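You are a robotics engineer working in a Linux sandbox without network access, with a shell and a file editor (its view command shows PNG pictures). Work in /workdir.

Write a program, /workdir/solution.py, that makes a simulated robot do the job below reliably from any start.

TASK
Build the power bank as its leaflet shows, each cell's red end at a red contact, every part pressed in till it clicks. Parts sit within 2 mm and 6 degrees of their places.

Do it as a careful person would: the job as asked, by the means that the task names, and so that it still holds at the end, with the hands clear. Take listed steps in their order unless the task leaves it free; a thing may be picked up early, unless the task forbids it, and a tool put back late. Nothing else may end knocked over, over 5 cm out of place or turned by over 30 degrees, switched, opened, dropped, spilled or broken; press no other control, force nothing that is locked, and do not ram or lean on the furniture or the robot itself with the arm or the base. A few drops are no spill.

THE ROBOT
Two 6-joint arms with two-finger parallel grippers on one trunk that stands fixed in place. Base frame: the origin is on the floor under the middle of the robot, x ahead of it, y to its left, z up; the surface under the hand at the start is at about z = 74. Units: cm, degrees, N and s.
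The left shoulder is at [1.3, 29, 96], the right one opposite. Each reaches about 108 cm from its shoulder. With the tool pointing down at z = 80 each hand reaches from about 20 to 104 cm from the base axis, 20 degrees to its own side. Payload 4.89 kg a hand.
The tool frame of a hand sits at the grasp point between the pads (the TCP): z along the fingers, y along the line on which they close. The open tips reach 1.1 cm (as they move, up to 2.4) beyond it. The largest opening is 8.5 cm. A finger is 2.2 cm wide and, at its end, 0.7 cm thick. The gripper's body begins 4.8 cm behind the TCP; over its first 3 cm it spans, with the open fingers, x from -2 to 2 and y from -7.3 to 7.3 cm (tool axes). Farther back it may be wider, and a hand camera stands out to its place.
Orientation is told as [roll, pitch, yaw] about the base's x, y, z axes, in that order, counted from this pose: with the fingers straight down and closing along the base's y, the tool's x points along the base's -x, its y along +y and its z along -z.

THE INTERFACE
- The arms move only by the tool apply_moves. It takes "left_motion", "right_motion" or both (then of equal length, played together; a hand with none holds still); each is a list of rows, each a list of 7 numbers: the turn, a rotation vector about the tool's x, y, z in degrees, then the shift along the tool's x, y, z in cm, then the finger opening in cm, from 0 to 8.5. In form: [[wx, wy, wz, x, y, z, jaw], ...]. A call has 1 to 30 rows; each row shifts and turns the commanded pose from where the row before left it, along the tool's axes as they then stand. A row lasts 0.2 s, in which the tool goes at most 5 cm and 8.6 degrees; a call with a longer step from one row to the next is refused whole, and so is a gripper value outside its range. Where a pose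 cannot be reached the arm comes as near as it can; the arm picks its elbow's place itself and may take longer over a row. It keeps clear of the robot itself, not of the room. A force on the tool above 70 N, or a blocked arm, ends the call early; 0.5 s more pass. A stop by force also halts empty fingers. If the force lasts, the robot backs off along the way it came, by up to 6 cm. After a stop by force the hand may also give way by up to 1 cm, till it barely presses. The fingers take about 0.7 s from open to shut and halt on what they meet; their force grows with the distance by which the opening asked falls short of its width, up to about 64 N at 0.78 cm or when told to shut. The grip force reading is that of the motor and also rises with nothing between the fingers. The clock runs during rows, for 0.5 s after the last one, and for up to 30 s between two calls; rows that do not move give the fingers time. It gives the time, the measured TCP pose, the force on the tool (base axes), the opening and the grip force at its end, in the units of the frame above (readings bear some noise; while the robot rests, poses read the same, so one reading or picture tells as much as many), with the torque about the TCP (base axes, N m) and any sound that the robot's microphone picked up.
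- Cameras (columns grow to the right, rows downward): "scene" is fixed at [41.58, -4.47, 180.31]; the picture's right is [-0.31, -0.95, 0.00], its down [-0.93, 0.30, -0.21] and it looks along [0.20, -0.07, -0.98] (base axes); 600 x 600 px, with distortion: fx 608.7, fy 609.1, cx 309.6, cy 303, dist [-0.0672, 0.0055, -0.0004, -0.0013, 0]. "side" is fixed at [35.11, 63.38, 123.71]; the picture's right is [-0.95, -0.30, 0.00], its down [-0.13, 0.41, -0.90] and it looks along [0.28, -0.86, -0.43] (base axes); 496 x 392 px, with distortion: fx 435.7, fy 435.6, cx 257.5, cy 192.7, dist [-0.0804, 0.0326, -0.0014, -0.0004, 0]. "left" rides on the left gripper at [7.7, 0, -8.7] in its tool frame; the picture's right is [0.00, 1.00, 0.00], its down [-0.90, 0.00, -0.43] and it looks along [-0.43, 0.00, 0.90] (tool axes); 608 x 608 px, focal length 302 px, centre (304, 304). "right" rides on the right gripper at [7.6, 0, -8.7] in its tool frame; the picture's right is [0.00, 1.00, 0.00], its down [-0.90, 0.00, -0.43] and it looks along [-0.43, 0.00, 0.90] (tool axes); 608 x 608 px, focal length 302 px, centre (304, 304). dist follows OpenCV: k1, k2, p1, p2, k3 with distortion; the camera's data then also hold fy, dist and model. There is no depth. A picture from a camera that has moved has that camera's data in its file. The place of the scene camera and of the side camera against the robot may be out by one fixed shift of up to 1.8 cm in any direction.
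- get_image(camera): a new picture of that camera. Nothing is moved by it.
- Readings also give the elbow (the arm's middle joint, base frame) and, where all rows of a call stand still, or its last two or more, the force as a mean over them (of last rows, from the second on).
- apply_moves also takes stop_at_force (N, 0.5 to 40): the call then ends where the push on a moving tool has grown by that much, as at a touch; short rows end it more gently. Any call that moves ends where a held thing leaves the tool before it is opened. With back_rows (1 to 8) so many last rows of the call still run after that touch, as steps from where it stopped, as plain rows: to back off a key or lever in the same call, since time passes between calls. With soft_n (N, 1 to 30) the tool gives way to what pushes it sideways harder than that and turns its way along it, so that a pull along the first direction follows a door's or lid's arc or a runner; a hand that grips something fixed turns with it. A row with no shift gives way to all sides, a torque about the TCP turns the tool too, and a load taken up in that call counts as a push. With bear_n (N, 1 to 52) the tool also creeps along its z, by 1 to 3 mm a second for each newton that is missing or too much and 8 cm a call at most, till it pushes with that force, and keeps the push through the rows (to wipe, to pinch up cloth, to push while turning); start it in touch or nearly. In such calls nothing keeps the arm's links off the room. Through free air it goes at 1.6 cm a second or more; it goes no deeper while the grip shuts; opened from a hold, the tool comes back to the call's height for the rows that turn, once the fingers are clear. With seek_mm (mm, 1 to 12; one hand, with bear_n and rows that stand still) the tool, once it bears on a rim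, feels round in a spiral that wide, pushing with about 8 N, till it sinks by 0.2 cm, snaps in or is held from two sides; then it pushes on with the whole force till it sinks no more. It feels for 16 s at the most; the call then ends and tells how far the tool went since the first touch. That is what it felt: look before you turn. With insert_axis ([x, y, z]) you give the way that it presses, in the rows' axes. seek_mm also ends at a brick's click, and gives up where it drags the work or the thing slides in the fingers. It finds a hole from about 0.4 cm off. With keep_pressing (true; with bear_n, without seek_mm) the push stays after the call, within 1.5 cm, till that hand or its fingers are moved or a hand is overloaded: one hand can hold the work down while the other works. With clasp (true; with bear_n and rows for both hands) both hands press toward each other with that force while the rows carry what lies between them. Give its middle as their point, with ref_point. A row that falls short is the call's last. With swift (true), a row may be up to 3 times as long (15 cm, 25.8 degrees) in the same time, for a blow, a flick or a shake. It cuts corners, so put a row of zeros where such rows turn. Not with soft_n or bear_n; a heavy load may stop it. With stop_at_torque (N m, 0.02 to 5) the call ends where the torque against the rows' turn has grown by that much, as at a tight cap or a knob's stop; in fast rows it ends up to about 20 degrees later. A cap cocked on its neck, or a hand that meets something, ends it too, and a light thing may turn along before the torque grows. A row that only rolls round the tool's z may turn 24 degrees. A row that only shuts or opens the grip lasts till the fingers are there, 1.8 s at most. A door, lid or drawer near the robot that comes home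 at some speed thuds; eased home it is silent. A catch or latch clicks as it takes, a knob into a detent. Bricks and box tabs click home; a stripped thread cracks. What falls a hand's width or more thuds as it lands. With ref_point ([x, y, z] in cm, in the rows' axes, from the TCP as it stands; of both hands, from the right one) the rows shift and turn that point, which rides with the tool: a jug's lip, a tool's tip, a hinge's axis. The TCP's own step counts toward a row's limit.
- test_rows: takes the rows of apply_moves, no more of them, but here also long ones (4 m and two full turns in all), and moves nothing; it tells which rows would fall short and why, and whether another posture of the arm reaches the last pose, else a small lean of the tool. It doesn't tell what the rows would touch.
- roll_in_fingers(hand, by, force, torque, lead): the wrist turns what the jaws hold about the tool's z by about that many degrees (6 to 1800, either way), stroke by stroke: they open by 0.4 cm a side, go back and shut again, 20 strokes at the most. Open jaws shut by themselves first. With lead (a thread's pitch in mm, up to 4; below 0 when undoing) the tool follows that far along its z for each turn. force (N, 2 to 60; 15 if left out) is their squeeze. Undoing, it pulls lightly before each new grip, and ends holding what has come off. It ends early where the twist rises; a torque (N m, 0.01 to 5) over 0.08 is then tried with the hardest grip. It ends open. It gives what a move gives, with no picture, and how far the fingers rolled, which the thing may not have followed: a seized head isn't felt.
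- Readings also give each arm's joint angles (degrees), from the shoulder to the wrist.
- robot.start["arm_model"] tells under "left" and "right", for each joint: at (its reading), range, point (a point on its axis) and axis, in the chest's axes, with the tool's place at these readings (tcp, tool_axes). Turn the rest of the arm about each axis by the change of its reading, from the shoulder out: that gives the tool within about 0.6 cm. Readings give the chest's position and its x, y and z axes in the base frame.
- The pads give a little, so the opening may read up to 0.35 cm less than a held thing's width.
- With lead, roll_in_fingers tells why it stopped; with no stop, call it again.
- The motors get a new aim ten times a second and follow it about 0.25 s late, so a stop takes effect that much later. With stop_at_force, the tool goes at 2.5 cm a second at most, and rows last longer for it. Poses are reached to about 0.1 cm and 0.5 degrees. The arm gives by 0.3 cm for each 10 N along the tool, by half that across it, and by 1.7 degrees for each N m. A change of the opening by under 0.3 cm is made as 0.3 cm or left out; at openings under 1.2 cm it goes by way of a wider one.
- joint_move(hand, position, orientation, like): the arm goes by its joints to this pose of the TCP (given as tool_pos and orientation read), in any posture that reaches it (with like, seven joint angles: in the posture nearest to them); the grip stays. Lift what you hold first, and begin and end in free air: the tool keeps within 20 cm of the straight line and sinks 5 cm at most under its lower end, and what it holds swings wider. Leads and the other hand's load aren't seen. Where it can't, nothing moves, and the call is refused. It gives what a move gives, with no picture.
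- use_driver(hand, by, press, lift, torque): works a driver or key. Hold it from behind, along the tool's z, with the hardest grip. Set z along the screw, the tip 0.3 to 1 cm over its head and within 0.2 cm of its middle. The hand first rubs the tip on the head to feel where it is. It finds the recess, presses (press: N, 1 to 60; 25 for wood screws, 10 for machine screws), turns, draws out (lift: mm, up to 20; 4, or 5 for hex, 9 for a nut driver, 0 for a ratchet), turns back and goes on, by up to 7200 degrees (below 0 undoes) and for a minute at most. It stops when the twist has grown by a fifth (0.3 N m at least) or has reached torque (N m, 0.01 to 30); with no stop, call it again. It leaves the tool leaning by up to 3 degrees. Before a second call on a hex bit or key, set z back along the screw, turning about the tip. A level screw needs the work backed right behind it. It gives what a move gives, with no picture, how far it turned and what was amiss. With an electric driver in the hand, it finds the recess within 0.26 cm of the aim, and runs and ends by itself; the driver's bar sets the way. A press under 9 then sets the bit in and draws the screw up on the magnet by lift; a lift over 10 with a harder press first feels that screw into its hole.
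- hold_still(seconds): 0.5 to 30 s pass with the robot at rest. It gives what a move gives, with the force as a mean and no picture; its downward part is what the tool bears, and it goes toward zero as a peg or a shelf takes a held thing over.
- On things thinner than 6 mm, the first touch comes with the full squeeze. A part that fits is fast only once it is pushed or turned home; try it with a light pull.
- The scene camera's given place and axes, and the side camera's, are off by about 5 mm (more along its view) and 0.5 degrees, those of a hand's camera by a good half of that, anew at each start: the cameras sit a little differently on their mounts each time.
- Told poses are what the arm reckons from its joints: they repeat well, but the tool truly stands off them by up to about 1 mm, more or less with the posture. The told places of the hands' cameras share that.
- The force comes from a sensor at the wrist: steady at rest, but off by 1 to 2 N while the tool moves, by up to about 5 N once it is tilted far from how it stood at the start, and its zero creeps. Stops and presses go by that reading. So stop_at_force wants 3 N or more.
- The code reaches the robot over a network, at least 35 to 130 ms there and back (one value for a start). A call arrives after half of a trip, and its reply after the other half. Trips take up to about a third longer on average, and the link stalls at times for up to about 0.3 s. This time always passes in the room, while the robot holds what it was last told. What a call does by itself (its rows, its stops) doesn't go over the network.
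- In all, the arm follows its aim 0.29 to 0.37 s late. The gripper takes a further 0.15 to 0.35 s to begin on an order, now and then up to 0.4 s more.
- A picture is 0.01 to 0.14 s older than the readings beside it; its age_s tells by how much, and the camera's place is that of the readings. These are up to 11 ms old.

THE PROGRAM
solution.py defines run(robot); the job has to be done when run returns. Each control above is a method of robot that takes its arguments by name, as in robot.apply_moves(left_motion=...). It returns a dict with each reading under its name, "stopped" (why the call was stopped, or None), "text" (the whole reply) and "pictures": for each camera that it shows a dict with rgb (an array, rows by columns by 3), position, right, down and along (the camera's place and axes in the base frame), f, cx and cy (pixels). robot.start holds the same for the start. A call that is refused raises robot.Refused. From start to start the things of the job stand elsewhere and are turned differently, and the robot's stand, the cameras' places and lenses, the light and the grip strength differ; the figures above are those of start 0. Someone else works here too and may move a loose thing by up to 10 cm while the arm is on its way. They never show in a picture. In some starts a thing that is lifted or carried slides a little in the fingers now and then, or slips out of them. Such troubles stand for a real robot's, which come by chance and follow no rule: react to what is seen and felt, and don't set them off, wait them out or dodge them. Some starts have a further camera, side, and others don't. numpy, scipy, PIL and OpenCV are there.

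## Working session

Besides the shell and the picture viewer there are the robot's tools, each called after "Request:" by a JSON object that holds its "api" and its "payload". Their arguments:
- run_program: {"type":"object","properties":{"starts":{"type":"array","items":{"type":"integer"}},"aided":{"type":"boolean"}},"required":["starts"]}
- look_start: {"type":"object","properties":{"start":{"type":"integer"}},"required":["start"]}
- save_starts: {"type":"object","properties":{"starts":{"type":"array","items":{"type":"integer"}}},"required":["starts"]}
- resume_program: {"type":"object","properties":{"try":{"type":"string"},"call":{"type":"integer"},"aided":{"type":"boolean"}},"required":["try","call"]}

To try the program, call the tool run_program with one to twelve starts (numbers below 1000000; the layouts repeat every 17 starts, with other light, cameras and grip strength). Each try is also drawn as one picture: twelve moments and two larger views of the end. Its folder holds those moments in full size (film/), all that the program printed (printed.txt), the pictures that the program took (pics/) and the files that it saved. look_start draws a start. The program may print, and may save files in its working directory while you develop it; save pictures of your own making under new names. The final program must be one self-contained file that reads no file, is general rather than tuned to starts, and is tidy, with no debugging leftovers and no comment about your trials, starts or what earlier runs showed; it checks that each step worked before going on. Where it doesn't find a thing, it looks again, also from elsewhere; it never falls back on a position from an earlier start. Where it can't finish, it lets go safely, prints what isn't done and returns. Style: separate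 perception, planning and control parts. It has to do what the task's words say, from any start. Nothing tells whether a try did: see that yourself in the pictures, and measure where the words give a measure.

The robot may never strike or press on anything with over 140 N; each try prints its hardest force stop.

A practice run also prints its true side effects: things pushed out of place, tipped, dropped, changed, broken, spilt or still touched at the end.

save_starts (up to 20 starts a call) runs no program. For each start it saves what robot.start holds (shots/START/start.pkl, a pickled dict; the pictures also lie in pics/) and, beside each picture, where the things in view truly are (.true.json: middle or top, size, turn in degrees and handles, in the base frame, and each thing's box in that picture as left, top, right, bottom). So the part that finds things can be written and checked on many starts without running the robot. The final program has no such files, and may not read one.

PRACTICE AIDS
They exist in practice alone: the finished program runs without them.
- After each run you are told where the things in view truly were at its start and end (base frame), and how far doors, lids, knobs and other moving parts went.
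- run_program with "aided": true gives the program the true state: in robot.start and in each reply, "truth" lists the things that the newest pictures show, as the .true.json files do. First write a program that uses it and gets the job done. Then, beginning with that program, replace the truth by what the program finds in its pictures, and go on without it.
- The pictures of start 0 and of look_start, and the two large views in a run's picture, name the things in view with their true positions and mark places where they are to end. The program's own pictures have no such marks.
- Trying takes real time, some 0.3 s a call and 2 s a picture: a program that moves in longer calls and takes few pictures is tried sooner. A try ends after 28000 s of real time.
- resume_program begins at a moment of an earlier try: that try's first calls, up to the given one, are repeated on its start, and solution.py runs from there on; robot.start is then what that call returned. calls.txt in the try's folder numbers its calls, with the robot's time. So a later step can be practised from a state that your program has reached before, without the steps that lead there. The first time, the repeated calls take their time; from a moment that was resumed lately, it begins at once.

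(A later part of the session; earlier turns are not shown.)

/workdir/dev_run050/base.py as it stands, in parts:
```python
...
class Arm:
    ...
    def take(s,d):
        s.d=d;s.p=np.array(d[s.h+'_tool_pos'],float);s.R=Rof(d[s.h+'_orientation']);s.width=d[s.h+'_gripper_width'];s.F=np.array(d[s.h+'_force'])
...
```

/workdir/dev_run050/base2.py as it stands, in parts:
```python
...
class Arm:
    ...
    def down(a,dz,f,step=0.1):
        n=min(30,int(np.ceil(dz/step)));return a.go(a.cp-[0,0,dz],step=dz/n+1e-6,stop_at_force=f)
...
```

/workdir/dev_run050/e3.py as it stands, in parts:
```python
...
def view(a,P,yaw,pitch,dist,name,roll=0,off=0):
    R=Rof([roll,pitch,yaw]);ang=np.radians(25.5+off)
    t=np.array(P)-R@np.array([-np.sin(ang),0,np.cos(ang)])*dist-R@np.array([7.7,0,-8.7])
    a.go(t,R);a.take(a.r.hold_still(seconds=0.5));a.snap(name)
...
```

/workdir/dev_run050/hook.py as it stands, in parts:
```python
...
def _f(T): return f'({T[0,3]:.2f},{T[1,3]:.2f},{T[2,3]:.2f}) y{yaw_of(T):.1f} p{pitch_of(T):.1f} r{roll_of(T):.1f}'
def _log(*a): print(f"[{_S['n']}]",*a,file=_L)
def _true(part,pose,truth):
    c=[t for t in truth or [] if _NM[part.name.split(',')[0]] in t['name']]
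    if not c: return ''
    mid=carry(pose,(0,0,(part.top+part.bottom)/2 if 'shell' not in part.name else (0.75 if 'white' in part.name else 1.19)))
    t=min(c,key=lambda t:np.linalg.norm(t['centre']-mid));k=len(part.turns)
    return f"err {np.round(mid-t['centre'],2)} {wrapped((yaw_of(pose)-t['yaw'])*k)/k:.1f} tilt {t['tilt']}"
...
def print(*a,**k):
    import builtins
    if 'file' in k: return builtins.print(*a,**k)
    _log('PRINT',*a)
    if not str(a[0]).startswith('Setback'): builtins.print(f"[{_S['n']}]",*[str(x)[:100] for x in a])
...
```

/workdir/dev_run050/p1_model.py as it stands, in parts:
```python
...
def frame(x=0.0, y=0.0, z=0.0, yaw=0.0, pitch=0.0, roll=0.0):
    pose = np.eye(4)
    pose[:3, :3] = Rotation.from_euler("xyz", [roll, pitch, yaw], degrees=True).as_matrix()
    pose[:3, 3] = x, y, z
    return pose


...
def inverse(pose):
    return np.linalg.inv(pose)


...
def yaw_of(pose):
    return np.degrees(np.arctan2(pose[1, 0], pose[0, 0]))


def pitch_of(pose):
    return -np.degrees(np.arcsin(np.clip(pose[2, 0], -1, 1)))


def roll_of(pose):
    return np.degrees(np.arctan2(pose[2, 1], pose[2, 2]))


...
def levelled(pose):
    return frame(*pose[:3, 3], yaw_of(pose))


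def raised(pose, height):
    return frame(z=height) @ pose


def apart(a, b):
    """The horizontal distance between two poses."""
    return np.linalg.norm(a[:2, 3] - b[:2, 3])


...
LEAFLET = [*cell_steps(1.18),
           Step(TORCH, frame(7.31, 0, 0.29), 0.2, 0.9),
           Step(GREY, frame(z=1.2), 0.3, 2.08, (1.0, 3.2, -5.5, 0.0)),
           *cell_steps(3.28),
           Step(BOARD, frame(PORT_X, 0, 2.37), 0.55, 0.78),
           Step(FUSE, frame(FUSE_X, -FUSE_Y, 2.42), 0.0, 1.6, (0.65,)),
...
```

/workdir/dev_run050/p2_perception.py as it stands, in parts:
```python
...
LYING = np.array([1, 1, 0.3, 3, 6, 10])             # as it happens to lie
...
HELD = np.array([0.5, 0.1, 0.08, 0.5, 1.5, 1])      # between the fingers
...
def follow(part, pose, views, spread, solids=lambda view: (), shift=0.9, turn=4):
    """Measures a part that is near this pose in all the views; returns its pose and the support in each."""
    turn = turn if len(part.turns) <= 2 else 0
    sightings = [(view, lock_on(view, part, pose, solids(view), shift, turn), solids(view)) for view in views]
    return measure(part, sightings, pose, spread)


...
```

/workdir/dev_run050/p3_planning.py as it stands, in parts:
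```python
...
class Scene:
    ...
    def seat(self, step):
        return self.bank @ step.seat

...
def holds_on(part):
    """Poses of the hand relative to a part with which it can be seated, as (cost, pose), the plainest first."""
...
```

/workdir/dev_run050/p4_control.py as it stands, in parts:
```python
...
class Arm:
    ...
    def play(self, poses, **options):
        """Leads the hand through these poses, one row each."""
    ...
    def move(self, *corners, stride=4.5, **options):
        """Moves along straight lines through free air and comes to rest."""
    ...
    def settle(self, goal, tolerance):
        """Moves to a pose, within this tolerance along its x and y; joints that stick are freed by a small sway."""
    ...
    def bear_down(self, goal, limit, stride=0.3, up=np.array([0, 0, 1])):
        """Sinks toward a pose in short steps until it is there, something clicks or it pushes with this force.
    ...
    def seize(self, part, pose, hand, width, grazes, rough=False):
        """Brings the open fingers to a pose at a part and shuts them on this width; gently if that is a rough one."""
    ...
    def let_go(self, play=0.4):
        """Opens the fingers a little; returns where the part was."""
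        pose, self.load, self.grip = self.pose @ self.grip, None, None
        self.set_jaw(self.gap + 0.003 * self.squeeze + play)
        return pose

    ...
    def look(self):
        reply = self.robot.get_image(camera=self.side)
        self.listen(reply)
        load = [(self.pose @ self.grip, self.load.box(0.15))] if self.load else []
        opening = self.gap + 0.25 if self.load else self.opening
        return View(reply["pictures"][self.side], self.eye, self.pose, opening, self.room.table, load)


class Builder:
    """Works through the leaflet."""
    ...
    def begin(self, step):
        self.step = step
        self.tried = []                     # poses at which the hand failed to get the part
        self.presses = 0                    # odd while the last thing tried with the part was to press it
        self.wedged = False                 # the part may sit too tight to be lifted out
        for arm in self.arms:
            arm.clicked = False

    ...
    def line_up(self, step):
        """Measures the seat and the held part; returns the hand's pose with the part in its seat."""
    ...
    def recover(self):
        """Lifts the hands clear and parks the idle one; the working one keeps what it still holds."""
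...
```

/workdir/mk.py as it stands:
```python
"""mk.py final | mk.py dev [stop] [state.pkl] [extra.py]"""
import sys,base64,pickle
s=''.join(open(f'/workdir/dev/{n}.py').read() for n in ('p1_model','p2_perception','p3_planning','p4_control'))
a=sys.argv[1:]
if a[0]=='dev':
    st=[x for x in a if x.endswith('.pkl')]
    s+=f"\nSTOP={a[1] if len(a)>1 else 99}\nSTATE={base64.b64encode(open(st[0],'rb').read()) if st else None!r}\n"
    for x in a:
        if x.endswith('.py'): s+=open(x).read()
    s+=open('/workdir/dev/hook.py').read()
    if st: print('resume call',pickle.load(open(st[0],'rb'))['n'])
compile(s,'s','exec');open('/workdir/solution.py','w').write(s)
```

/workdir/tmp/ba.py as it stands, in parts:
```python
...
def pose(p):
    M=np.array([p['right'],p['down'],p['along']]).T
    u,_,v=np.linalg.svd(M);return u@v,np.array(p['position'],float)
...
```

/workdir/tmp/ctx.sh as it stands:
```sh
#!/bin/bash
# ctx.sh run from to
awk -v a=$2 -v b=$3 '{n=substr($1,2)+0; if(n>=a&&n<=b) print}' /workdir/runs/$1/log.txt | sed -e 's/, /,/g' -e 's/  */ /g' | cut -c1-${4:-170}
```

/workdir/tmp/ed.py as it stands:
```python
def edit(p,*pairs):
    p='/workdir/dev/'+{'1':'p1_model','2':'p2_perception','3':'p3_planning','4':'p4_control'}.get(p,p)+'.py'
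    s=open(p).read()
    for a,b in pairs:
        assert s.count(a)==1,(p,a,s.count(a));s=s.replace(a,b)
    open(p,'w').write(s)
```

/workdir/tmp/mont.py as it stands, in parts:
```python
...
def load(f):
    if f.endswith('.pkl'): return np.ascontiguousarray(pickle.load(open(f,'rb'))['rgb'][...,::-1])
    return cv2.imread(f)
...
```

```bash
cd /workdir; python3 - <<'EOF'
import pickle,numpy as np
np.set_printoptions(precision=3,suppress=True)
R=pickle.load(open('tmp/ihres.pkl','rb'))
for name in ('grey middle shell','top cover'):
    V=[o for j,o in R if j[2]==name and o[0][0]>0.7]
    A=np.array([o[0][1] for o in V]);B=np.array([max(o[1:],key=lambda x:x[0])[1] for o in V])
    print(name,len(V),A.mean(0),A.std(0),B.mean(0),B.std(0),abs(A-B).max(0))
EOF
bash tmp/ctx.sh 043_start141 507 560 130 | grep -v "r 1 .*tip [5-9]" | head -60
```

```text
grey middle shell 217 [ 0.009 -0.019 -0.03 ] [0.042 0.053 0.04 ] [ 0.009 -0.019 -0.031] [0.042 0.053 0.04 ] [0.005 0.001 0.022]
top cover 152 [-0.011  0.001 -0.065] [0.06  0.046 0.042] [-0.003  0.001 -0.112] [0.07  0.047 0.046] [0.274 0.005 0.14 ]
[507] r 1 [37.82,-9.94,81.08] [0.2,0.3,-91.3] tip 4.75 F [-4.9,-2.7,28.3] w 0.0 47.2 
[508] r 1 [37.85,-9.94,81.08] [0.2,0.3,-91.3] tip 4.75 F [-5.5,-3.3,33.5] w 0.0 46.6 
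[509] r 1 [37.87,-9.94,81.07] [0.4,0.5,-91.4] tip 4.74 F [-4.2,-1.7,40.8] w 0.0 47.1 
[510] r 1 [37.89,-9.94,81.06] [0.6,0.5,-91.4] tip 4.73 F [-3.3,-2.6,48.4] w 0.0 47.1 
[511] r 4 [37.78,-9.93,83.45] [0.0,-0.1,-91.4] tip 7.12 F [1.4,-1.6,0.3] w 0.0 41.7 
[512] r 3 [37.78,-9.93,83.45] [0.0,-0.1,-91.4] tip 7.53 F [1.2,-1.4,0.4] w 5.57 0.1 
[513] fit top cover [513] (37.95,-9.94,77.50) y-91.3 p0.7 r-0.0 [0.86] err [-0.05 0.05 0.05] -0.3 tilt 1 
[514] r 2 [37.85,-14.4,83.48] [0.1,-0.1,-90.9] tip 7.15 F [0.6,-0.7,0.3] w 0.0 43.8 
[515] r 3 [37.85,-14.4,83.48] [0.1,-0.1,-90.9] tip 7.15 F [0.5,-0.6,0.3] w 0.0 44.0 
[516] r 2 [37.86,-14.41,81.28] [0.0,-0.1,-91.4] tip 4.95 F [0.5,-0.5,1.1] w 0.0 43.5 
[517] r 1 [37.88,-14.39,81.13] [0.0,0.0,-91.4] tip 4.80 F [0.4,-1.2,5.2] w 0.0 46.6 
[518] r 1 [37.91,-14.42,81.06] [0.1,0.2,-91.3] tip 4.73 F [-0.7,0.0,9.5] w 0.0 46.9 
[519] r 1 [37.91,-14.41,81.04] [0.2,0.1,-91.3] tip 4.71 F [-0.5,-3.2,16.3] w 0.0 46.8 
[520] r 1 [37.93,-14.41,81.02] [0.3,0.3,-91.3] tip 4.69 F [-2.0,-1.5,24.6] w 0.0 46.6 
[521] r 1 [37.93,-14.4,81.01] [0.5,0.3,-91.3] tip 4.68 F [-1.5,-2.7,32.6] w 0.0 46.7 
[522] r 1 [37.92,-14.38,80.97] [0.7,0.4,-91.3] tip 4.64 F [0.3,-3.2,37.7] w 0.0 46.6 
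[523] r 1 [37.92,-14.39,80.96] [0.8,0.6,-91.3] tip 4.63 F [-0.9,-1.4,45.6] w 0.0 47.5 
[524] r 1 [37.92,-14.38,80.95] [1.0,0.6,-91.3] tip 4.62 F [-0.1,-1.9,53.6] w 0.0 46.7 
[525] r 5 [37.84,-14.41,83.47] [0.0,-0.1,-91.4] tip 7.14 F [0.8,-0.7,-0.1] w 0.0 44.5 
[526] r 3 [37.84,-14.41,83.47] [0.0,-0.1,-91.4] tip 7.56 F [0.8,-0.6,0.1] w 5.6 0.1 
[527] fit top cover [527] (38.01,-9.91,77.46) y-91.3 p0.6 r-0.0 [0.86] err [ 0.01 -0.02 0.01] -0.3 tilt 1 
[528] r 4 [38.15,-3.85,83.46] [0.0,0.0,-91.3] tip 7.13 F [0.7,-0.5,0.5] w 0.0 45.3 
[529] r 3 [38.15,-3.85,83.46] [0.0,0.0,-91.3] tip 7.13 F [0.8,-0.5,0.5] w 0.0 46.0 
[530] r 2 [38.14,-3.86,81.36] [0.0,0.0,-91.3] tip 5.03 F [0.8,-0.6,0.7] w 0.0 45.5 
[531] r 1 [38.15,-3.83,81.25] [0.0,0.1,-91.3] tip 4.92 F [0.3,-1.3,5.6] w 0.0 47.0 
[532] r 1 [38.16,-3.83,81.23] [0.0,0.3,-91.3] tip 4.90 F [-1.1,0.0,13.2] w 0.0 47.1 
[533] r 1 [38.18,-3.85,81.21] [0.1,0.4,-91.3] tip 4.88 F [-2.3,1.6,20.7] w 0.0 47.4 
[534] r 1 [38.19,-3.86,81.2] [0.3,0.5,-91.3] tip 4.87 F [-1.2,0.7,25.6] w 0.0 46.4 
[535] r 1 [38.19,-3.87,81.16] [0.5,0.5,-91.3] tip 4.83 F [-0.3,-0.9,32.7] w 0.0 46.3 
[536] r 1 [38.21,-3.87,81.15] [0.5,0.6,-91.3] tip 4.82 F [-1.6,-1.6,40.7] w 0.0 47.3 
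[537] r 1 [38.21,-3.88,81.14] [0.7,0.7,-91.3] tip 4.81 F [-0.7,-0.1,47.9] w 0.0 47.0 
[538] r 1 [38.22,-3.88,81.14] [0.8,0.7,-91.3] tip 4.81 F [-1.8,-1.1,55.5] w 0.0 46.8 
[539] r 5 [38.13,-3.9,83.41] [0.0,0.0,-91.3] tip 7.08 F [0.6,-0.9,0.3] w 0.0 45.8 
[540] r 3 [38.13,-3.9,83.41] [0.0,0.0,-91.3] tip 7.52 F [0.6,-0.7,0.3] w 5.68 0.0 
[541] fit top cover [541] (38.08,-9.71,77.49) y-90.9 p0.0 r0.1 [0.83] err [-0.03 0.29 0.04] 0.1 tilt 1 
[542] r 3 [38.03,-11.7,83.48] [0.0,0.0,-90.7] tip 7.15 F [0.7,0.0,0.1] w 0.0 46.1 
[543] r 3 [38.04,-11.69,83.48] [0.0,0.0,-90.7] tip 7.15 F [0.4,-0.4,0.3] w 0.0 45.6 
[544] r 2 [38.07,-11.65,81.38] [-0.1,0.0,-90.7] tip 5.05 F [1.2,-0.9,0.9] w 0.0 46.0 
[545] r 1 [38.09,-11.68,81.19] [0.0,0.1,-90.7] tip 4.86 F [0.6,-0.3,3.0] w 0.0 47.0 
[546] r 1 [38.08,-11.68,81.08] [0.0,0.2,-90.7] tip 4.75 F [-0.9,-1.5,9.8] w 0.0 46.8 
[547] r 1 [38.07,-11.68,81.07] [0.2,0.3,-90.7] tip 4.74 F [0.8,0.6,16.3] w 0.0 46.7 
[548] r 1 [38.08,-11.69,81.05] [0.2,0.4,-90.7] tip 4.72 F [-0.6,-0.7,24.6] w 0.0 46.9 
[549] r 1 [38.09,-11.68,81.04] [0.3,0.4,-90.7] tip 4.71 F [-2.2,-1.4,32.8] w 0.0 46.3 
[550] r 1 [38.09,-11.68,81.03] [0.5,0.5,-90.7] tip 4.70 F [-1.5,-2.6,40.6] w 0.0 46.7 
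[551] r 1 [38.11,-11.63,81.03] [0.6,0.5,-90.7] tip 4.70 F [-2.7,-3.8,48.8] w 0.0 46.1 
[552] r 1 [38.11,-11.63,81.02] [0.8,0.7,-90.7] tip 4.69 F [-2.5,-2.0,56.0] w 0.0 47.0 
[553] r 5 [38.01,-11.67,83.44] [-0.1,0.0,-90.7] tip 7.11 F [0.7,-1.1,-0.1] w 0.0 45.9 
[554] r 3 [38.01,-11.67,83.44] [-0.1,0.0,-90.7] tip 7.54 F [0.9,-1.1,-0.1] w 5.63 0.1 
[554] PRINT Setback: the top cover has not clicked in
[555] l 2 [73.92,38.04,109.98] [-0.1,0.1,-0.1] tip 33.69 F [0.3,-0.3,0.0] w 3.0 0.0 
[556] l 3 [73.91,38.04,112.46] [-0.1,0.1,-0.1] tip 36.17 F [0.5,0.2,0.0] w 3.0 0.0 
[557] l 2 [73.92,38.04,110.0] [-0.1,0.1,-0.1] tip 33.71 F [0.2,-0.1,0.0] w 3.0 0.0 
[558] r 2 [38.0,-11.67,83.44] [-0.1,0.0,-90.7] tip 7.54 F [0.7,-1.3,0.2] w 5.63 0.1 
[559] r 3 [37.94,-11.7,85.93] [0.0,0.0,-90.7] tip 10.03 F [0.3,-1.2,-0.1] w 5.63 0.1 
[560] r 4 [37.95,-1.02,90.99] [-0.1,0.0,-90.7] tip 15.97 F [0.4,-1.1,0.0] w 8.51 0.0 
```

```bash
cd /workdir; sed -n 120,160p dev/hook.py; cat dev/plain.py; ls runs/043_start141/*.pkl | grep state | tail -3; cd tmp; cat > e102.py <<'EOF'
from ed import edit
edit('2',("""HELD = np.array([0.5, 0.1, 0.08, 0.5, 1.5, 1])      # between the fingers
""","""HELD = np.array([0.5, 0.1, 0.08, 0.5, 1.5, 1])      # between the fingers
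SLID = np.array([0.5, 0.1, 0.4, 0.5, 10, 1])        # after sliding between the fingers
"""),
("""def align_eye(views, rough):""",'''def follow_held(part, pose, view):
    """Measures a part in the fingers; returns its pose and the support. Only a shell shows how far it has slid down."""
    held, (support,) = follow(part, pose, [view], HELD, shift=0.6, turn=0)
    for drop in (0, 0.4) if part.is_shell else ():
        slid, (backing,) = follow(part, raised(pose, -drop), [view], SLID, shift=0.6, turn=0)
        if backing > support + 0.04:
            held, support = slid, backing
    return held, support


def align_eye(views, rough):'''))
edit('4',("pose, (support,) = follow(arm.load, view.hand @ arm.grip, [view], HELD, shift=0.6, turn=0)","pose, support = follow_held(arm.load, view.hand @ arm.grip, view)"))
edit('hook',("    if not _S['quiet']:\n        _log('   fit'","    if not _S['quiet'] and spread is not SLID:\n        _log('   fit'"),
("_sight=sight\n","""_fh=follow_held
def follow_held(part,pose,view):
    p,s=_fh(part,pose,view)
    if abs(p[2,3]-pose[2,3])>0.12: _log('   SLID',part.name,_f(inverse(view.hand)@p),round(s,2),_true(part,p,view.truth))
    return p,s
_sight=sight
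"""))
EOF
python3 e102.py
```

```text
    if not str(a[0]).startswith('Setback'): builtins.print(f"[{_S['n']}]",*[str(x)[:100] for x in a])
if STATE:
    _st=_pk.loads(_b64.b64decode(STATE));_init=Builder.__init__
    def _init2(b,robot):
        robot.start.setdefault('arm_model',{s:{'point':[x[4]-robot.start['chest position']]} for s,x in zip(('right','left'),_st['arms'])})
        _init(b,robot);_S['n']=_S['n0']=_st['n'];r=b.scene.room;sh=r.bare.shape;r.__dict__.update(_st['room']);r.bare=np.unpackbits(r.bare)[:sh[0]*sh[1]].reshape(sh)>0
        P={s.part.name:s.part for s in LEAFLET};b.scene.loose={P[n]:v for n,v in _st['loose'].items() if n in P};b.scene.bank=_st['bank'];b.scene.done=LEAFLET[:_st['done']] if isinstance(_st['done'],int) else [LEAFLET[k] for k in _st['done']];_S['b']=b;b.surveys=1
        for a,x in zip(b.arms,_st['arms']):
            a.eye.white,a.eye.correction,a.aim,a.jaw=x[:4]
            if a.side==_st['arm']: b.arm=a
    def _build(b):
        if 'EXP' in globals(): return EXP(b)
        while len(b.scene.done)<len(LEAFLET): b.begin(next(s for s in LEAFLET if s not in b.scene.done));b.persist(b.fit)
    Builder.__init__=_init2;Builder.build=_build
_run=run
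def run(robot):
    try: _run(_R(robot))
    except _Cap: print('dev cap')
CAP=1900
runs/043_start141/state7.pkl
runs/043_start141/state8.pkl
runs/043_start141/state9.pkl
```

```bash
cd /workdir; cat > dev/x_cover.py <<'EOF'
CAP=5000
def _lowB(b, step, goal):
    arm = b.arm
    arm.settle(raised(goal, step.release + 0.25), 0.03)
    height = arm.bear_down(goal, 2, 0.1);n=0
    for turn, (x, y, yaw) in enumerate(((0, 0.17, 0), (0.17, 0, 0), (0, 0, 1.2), (0, -0.25, 0), (-0.25, 0, 0))):
        if turn < 2 or height > 0.15:
            arm.play([arm.aim @ frame(side * x, side * y, 0, side * yaw) for side in (1, 1, -1, -1, 0, 0)])
            height = arm.bear_down(goal, 1.5, 0.1);n+=1
    return height < step.release
def EXP(b):
    step=next(s for s in LEAFLET if s not in b.scene.done);b.begin(step);part=step.part;sc=b.scene
    b.take(part,sc.seat(step))
    for off in OFFS:
        res=[]
        for low in (Builder.lower_shell,_lowB):
          try:
            arm=b.arm;goal=b.line_up(step)@frame(off[0],off[1],0,off[2]);bank=sc.bank
            ok=low(b,step,goal);h=arm.pose[2,3]-goal[2,3];grip=arm.grip
            arm.let_go();arm.move(raised(goal,step.release+2.5),stride=1.0)
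            pose,s=follow(part,raised(sc.seat(step),0.2),[arm.look()],LYING/3)
            res.append(f'{int(ok)} h{h:.2f} z{pose[2,3]-sc.seat(step)[2,3]:.2f} p{pitch_of(pose):+.1f} r{roll_of(pose):+.1f} moved {apart(pose,bank):.2f}')
            sc.bank=frame(*pose[:2,3],bank[2,3],yaw_of(pose));hand=levelled(pose)@holds_on(part)[0][1]
            arm.jaw=part.width+1;arm.move(raised(hand,2));arm.seize(part,levelled(pose),hand,part.width,False);arm.move(raised(hand,1.5),stride=0.8)
          except Setback as e:
            res.append(str(e)[:40]);b.recover();b.take(part,sc.seat(step))
        print(off,*[r+' |' for r in res])
OFFS=[(0,0,0),(0.08,0,0),(-0.08,0,0),(0.15,0,0),(-0.15,0,0),(0,0.1,0),(0,-0.1,0),(0,0,0.6),(0,0,-0.6),(0.08,0.08,0.4),(-0.08,-0.08,0.4)]
EOF
python3 mk.py dev 99 runs/051_start207/state14.pkl dev/x_cover.py
```

```text
resume call 516
```

Request:
{"api": "resume_program", "payload": {"try": "051_start207", "call": 516, "aided": true}}

```text
start 207: the program ran to its end; ended at 1414 s after 550 calls; force stops 0; side effects: none; picture: runs/054_start207/film.png
truly, at the start (base frame, cm): white bottom shell middle [54.3, -17.2, 74.7], turned 55.0 degrees; grey middle shell middle [49.2, -39.1, 75.2], turned 46.0 degrees; torch module middle [69.5, -7.3, 75.7], turned -98.0 degrees; green control board middle [72.3, -12.7, 75.8], turned -84.0 degrees; charge display middle [75.1, -7.3, 75.7], turned -80.0 degrees; red blade fuse middle [75.1, -17.7, 75.4], turned -90.0 degrees; red blade fuse middle [69.5, -17.7, 75.4], turned -90.0 degrees; teal top cover middle [76.2, -40.3, 74.6], turned -95.0 degrees; smoked window pane middle [75.1, -24.3, 75.4], turned -97.0 degrees; orange power button middle [48.6, -3.8, 74.6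], turned -50.0 degrees; green lithium cell middle [40.2, 0.6, 74.9], turned -88.0 degrees; green lithium cell middle [62.1, 19.9, 74.9], turned -139.0 degrees; green lithium cell middle [65.9, 11.7, 75.4], turned -90.0 degrees; green lithium cell middle [82.7, 15.3, 74.9], turned 2.0 degrees; green lithium cell middle [57.5, 2.3, 75.4], turned 90.0 degrees; green lithium cell middle [61.7, 2.3, 75.4], turned -90.0 degrees
truly, at the end (base frame, cm): white bottom shell middle [57.3, -17.2, 74.7], turned -90.0 degrees; grey middle shell middle [57.3, -17.2, 76.4], turned -90.0 degrees; torch module middle [57.3, -24.5, 74.7], turned -90.0 degrees; green control board middle [57.3, -24.6, 76.9], turned -90.0 degrees; charge display middle [56.7, -24.6, 77.6], turned -90.0 degrees; red blade fuse middle [58.2, -22.7, 77.2], turned -89.0 degrees; red blade fuse middle [56.4, -22.7, 77.2], turned -90.0 degrees; teal top cover middle [47.0, -18.0, 74.6], turned -90.0 degrees; smoked window pane middle [75.1, -24.3, 75.4], turned -97.0 degrees; orange power button middle [48.6, -3.8, 74.6], turned -50.0 degrees; green lithium cell middle [56.2, -18.6, 77.3], turned -91.0 degrees; green lithium cell middle [56.2, -11.5, 77.2], turned -90.0 degrees; green lithium cell middle [58.4, -18.6, 77.2], turned -90.0 degrees; green lithium cell middle [58.4, -11.5, 77.3], turned -90.0 degrees; green lithium cell middle [56.2, -18.6, 75.2], turned -90.0 degrees; green lithium cell middle [58.4, -18.6, 75.1], turned -90.0 degrees
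[580] (0, 0, 0) 1 h0.07 z0.15 p+0.1 r+0.0 moved 0.05 | 1 h0.04 z0.12 p+0.1 r+0.1 moved 0.06 |
[626] (0.08, 0, 0) 1 h0.15 z0.18 p+0.6 r-0.1 moved 0.06 | 1 h0.05 z0.11 p+0.1 r+0.0 moved 0.07 |
[669] (-0.08, 0, 0) 1 h0.09 z0.12 p+0.1 r+0.1 moved 0.05 | 1 h0.05 z0.12 p+0.0 r+0.1 moved 0.07 |
[715] (0.15, 0, 0) 1 h0.11 z0.17 p+0.7 r-0.0 moved 0.12 | 1 h0.04 z0.09 p+0.1 r+0.1 moved 0.13 |
[762] (-0.15, 0, 0) 1 h0.05 z0.12 p+0.1 r+0.0 moved 0.14 | 1 h0.02 z0.14 p+0.1 r+0.1 moved 0.18 |
[810] (0, 0.1, 0) 1 h0.12 z0.18 p+0.8 r+0.0 moved 0.08 | 1 h0.00 z0.12 p+0.1 r+0.1 moved 0.08 |
[856] (0, -0.1, 0) 1 h0.04 z0.15 p+0.1 r+0.1 moved 0.08 | 1 h-0.00 z0.08 p+0.1 r+0.1 moved 0.06 |
[901] (0, 0, 0.6) 1 h0.14 z0.17 p+0.7 r+0.0 moved 0.02 | 1 h0.06 z0.15 p+0.1 r+0.2 moved 0.01 |
[948] (0, 0, -0.6) 1 h0.10 z0.10 p+0.2 r+0.0 moved 0.02 | 1 h0.05 z0.11 p+0.1 r+0.1 moved 0.05 |
[1008] (0.08, 0.08, 0.4) 1 h0.04 z0.11 p+0.1 r-0.0 moved 0.16 | 1 h0.04 z0.14 p+0.0 r+0.0 moved 0.12 |
[1057] (-0.08, -0.08, 0.4) 1 h0.03 z0.11 p+0.2 r+0.2 moved 0.05 | 1 h0.04 z0.11 p+0.1 r+0.0 moved 0.11 |
[1066] Not done: a top cover is not fitted; a window pane is not fitted; a power button is not fitted
```

```bash
cd /workdir; python3 mk.py dev 99 runs/051_start207/state5.pkl dev/x_cover.py
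```

```text
resume call 221
```

Request:
{"api": "resume_program", "payload": {"try": "051_start207", "call": 221, "aided": true}}

```text
start 207: the program ran to its end; ended at 1061 s after 552 calls; force stops 0; side effects: none; picture: runs/055_start207/film.png
truly, at the start (base frame, cm): white bottom shell middle [54.3, -17.2, 74.7], turned 55.0 degrees; grey middle shell middle [49.2, -39.1, 75.2], turned 46.0 degrees; torch module middle [69.5, -7.3, 75.7], turned -98.0 degrees; green control board middle [72.3, -12.7, 75.8], turned -84.0 degrees; charge display middle [75.1, -7.3, 75.7], turned -80.0 degrees; red blade fuse middle [75.1, -17.7, 75.4], turned -90.0 degrees; red blade fuse middle [69.5, -17.7, 75.4], turned -90.0 degrees; teal top cover middle [76.2, -40.3, 74.6], turned -95.0 degrees; smoked window pane middle [75.1, -24.3, 75.4], turned -97.0 degrees; orange power button middle [48.6, -3.8, 74.6], turned -50.0 degrees; green lithium cell middle [40.2, 0.6, 74.9], turned -88.0 degrees; green lithium cell middle [62.1, 19.9, 74.9], turned -139.0 degrees; green lithium cell middle [65.9, 11.7, 75.4], turned -90.0 degrees; green lithium cell middle [82.7, 15.3, 74.9], turned 2.0 degrees; green lithium cell middle [57.5, 2.3, 75.4], turned 90.0 degrees; green lithium cell middle [61.7, 2.3, 75.4], turned -90.0 degrees
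truly, at the end (base frame, cm): white bottom shell middle [57.5, -16.2, 74.7], turned -89.0 degrees; grey middle shell middle [48.0, -18.0, 75.2], turned -90.0 degrees; torch module middle [57.6, -23.5, 74.7], turned -89.0 degrees; green control board middle [72.3, -12.7, 75.8], turned -84.0 degrees; charge display middle [75.1, -7.3, 75.7], turned -80.0 degrees; red blade fuse middle [75.1, -17.7, 75.4], turned -90.0 degrees; red blade fuse middle [69.5, -17.7, 75.4], turned -90.0 degrees; teal top cover middle [76.2, -40.3, 74.6], turned -95.0 degrees; smoked window pane middle [75.1, -24.3, 75.4], turned -97.0 degrees; orange power button middle [48.6, -3.8, 74.6], turned -50.0 degrees; green lithium cell middle [40.2, 0.6, 74.9], turned -88.0 degrees; green lithium cell middle [62.1, 19.9, 74.9], turned -139.0 degrees; green lithium cell middle [65.9, 11.7, 75.4], turned -90.0 degrees; green lithium cell middle [82.7, 15.3, 74.9], turned 2.0 degrees; green lithium cell middle [56.4, -17.6, 75.2], turned -89.0 degrees; green lithium cell middle [58.6, -17.6, 75.2], turned -89.0 degrees
[271] (0, 0, 0) 1 h0.10 z0.10 p-0.0 r+0.2 moved 0.02 | 1 h0.10 z0.15 p-0.2 r+0.2 moved 0.07 |
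[318] (0.08, 0, 0) 1 h0.11 z0.12 p-0.1 r+0.1 moved 0.10 | 1 h0.05 z0.09 p-0.2 r+0.3 moved 0.08 |
[371] (-0.08, 0, 0) 1 h0.14 z0.22 p+0.4 r+0.3 moved 0.10 | 1 h0.06 z0.11 p-0.2 r+0.1 moved 0.08 |
[420] (0.15, 0, 0) 1 h0.06 z0.08 p-0.2 r+0.3 moved 0.18 | 1 h0.10 z0.12 p-0.1 r+0.3 moved 0.13 |
[477] (-0.15, 0, 0) 1 h0.14 z0.10 p-0.0 r+0.1 moved 0.12 | 1 h0.14 z0.11 p-0.0 r+0.3 moved 0.10 |
[520] (0, 0.1, 0) 1 h0.10 z0.12 p-0.1 r+0.3 moved 0.03 | 1 h0.12 z0.11 p-0.1 r+0.1 moved 0.13 |
[568] (0, -0.1, 0) 1 h0.09 z0.10 p-0.1 r+0.2 moved 0.09 | 1 h0.13 z0.13 p-0.2 r-0.0 moved 0.10 |
[611] (0, 0, 0.6) 1 h0.09 z0.08 p-0.0 r-0.0 moved 0.02 | 1 h0.08 z0.10 p-0.1 r+0.2 moved 0.05 |
[661] (0, 0, -0.6) 1 h0.12 z0.14 p-0.1 r+0.1 moved 0.03 | 1 h0.08 z0.10 p-0.1 r-0.1 moved 0.04 |
[710] (0.08, 0.08, 0.4) 1 h0.09 z0.09 p-0.0 r-0.0 moved 0.12 | 1 h0.12 z0.12 p-0.1 r+0.1 moved 0.09 |
[763] (-0.08, -0.08, 0.4) 1 h0.07 z0.12 p-0.1 r+0.0 moved 0.15 | 1 h0.09 z0.10 p-0.2 r-0.1 moved 0.11 |
[773] Not done: a grey middle shell is not fitted; a cell is not fitted; a cell is not fitted; a cell is n
```

```bash
cd /workdir; grep -n "def lower_shell" -A 22 dev/p4_control.py; cat mk.py; ls
```

```text
699:    def lower_shell(self, step, goal):
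700-        """Lowers a shell by touch; while it hangs on the tabs of the one below, it is swayed from side to side."""
701-        arm = self.arm
702-        arm.settle(raised(goal, step.release + 0.25), 0.03)
703-        height = arm.bear_down(goal, 2, 0.1)
704-        for sway in (0.17, -0.2, 0.25):
705-            if height > 0.15:
706-                arm.play([arm.aim @ frame(y=side * sway) for side in (1, 1, -1, -1, 0, 0)])
707-                height = arm.bear_down(goal, 1.5, 0.1)
708-        return height < step.release
709-
710-    def push_in_fuse(self, step, goal):
711-        """Aims once more from just above the slot and pushes the fuse in while holding it."""
712-        arm = self.arm
713-        arm.move(raised(goal, 1.0))
714-        view = arm.look()
715-        self.measure_load(view)
716-        self.measure_bank([view], shifts=(0.15,), least=0.5)
717-        goal = self.scene.seat(step) @ inverse(arm.grip)
718-        arm.settle(raised(goal, 0.85), 0.02)
719-        return arm.bear_down(raised(goal, -0.1), 38, 0.25) < 0.5 or arm.clicked
720-
721-    def press_home(self, step):
"""mk.py final | mk.py dev [stop] [state.pkl] [extra.py]"""
import sys,base64,pickle
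s=''.join(open(f'/workdir/dev/{n}.py').read() for n in ('p1_model','p2_perception','p3_planning','p4_control'))
a=sys.argv[1:]
if a[0]=='dev':
    st=[x for x in a if x.endswith('.pkl')]
    s+=f"\nSTOP={a[1] if len(a)>1 else 99}\nSTATE={base64.b64encode(open(st[0],'rb').read()) if st else None!r}\n"
    for x in a:
        if x.endswith('.py'): s+=open(x).read()
    s+=open('/workdir/dev/hook.py').read()
    if st: print('resume call',pickle.load(open(st[0],'rb'))['n'])
compile(s,'s','exec');open('/workdir/solution.py','w').write(s)
dev
dev_ctx4_backup
dev_ctx5_backup
dev_run025
dev_run030
dev_run035
dev_run040
dev_run049
dev_run050
mk.py
pics
runs
shots
solution.py
start0
tmp
```

```bash
cd /workdir/tmp; python3 - <<'E'
from ed import edit
edit('4',('''        """Lowers a shell by touch; while it hangs on the tabs of the one below, it is swayed from side to side."""
''','''        """Lowers a shell by touch and sways it across, along and about itself, off the tabs of the one below."""
'''),('''        for sway in (0.17, -0.2, 0.25):
            if height > 0.15:
                arm.play([arm.aim @ frame(y=side * sway) for side in (1, 1, -1, -1, 0, 0)])
''','''        for turn, (x, y, yaw) in enumerate(((0, 0.17, 0), (0.17, 0, 0), (0, 0, 1.2), (0, -0.25, 0), (-0.25, 0, 0))):
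            if turn < 2 or height > 0.15:
                arm.play([arm.aim @ frame(side * x, side * y, 0, side * yaw) for side in (1, 1, -1, -1, 0, 0)])
'''))
E
cd /workdir; grep -n "^def frame" -A 8 dev/p1_model.py; python3 mk.py final; awk 'length>130' solution.py; mkdir -p dev_run056; cp dev/*.py dev_run056/; cp solution.py dev_run056/solution_final.py; md5sum solution.py; diff solution.py dev_run050/solution_final.py
```

```text
26:def frame(x=0.0, y=0.0, z=0.0, yaw=0.0, pitch=0.0, roll=0.0):
27-    pose = np.eye(4)
28-    pose[:3, :3] = Rotation.from_euler("xyz", [roll, pitch, yaw], degrees=True).as_matrix()
29-    pose[:3, 3] = x, y, z
30-    return pose
31-
32-
33-def twist(motion):
34-    """The pose of a shift followed by a rotation vector."""
f0bd932528cba12d2f2e9bcdb9fd3721  solution.py
729d728
< SLID = np.array([0.5, 0.1, 0.4, 0.5, 10, 1])        # after sliding between the fingers
740,749d738
< def follow_held(part, pose, view):
<     """Measures a part in the fingers; returns its pose and the support. Only a shell shows how far it has slid down."""
<     held, (support,) = follow(part, pose, [view], HELD, shift=0.6, turn=0)
<     for drop in (0, 0.4) if part.is_shell else ():
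<         slid, (backing,) = follow(part, raised(pose, -drop), [view], SLID, shift=0.6, turn=0)
<         if backing > support + 0.04:
<             held, support = slid, backing
<     return held, support
< 
< 
1990c1979
<             pose, support = follow_held(arm.load, view.hand @ arm.grip, view)
---
>             pose, (support,) = follow(arm.load, view.hand @ arm.grip, [view], HELD, shift=0.6, turn=0)
2299c2288
<         """Lowers a shell by touch and sways it across, along and about itself, off the tabs of the one below."""
---
>         """Lowers a shell by touch; while it hangs on the tabs of the one below, it is swayed from side to side."""
2303,2305c2292,2294
<         for turn, (x, y, yaw) in enumerate(((0, 0.17, 0), (0.17, 0, 0), (0, 0, 1.2), (0, -0.25, 0), (-0.25, 0, 0))):
<             if turn < 2 or height > 0.15:
<                 arm.play([arm.aim @ frame(side * x, side * y, 0, side * yaw) for side in (1, 1, -1, -1, 0, 0)])
---
>         for sway in (0.17, -0.2, 0.25):
>             if height > 0.15:
>                 arm.play([arm.aim @ frame(y=side * sway) for side in (1, 1, -1, -1, 0, 0)])
```

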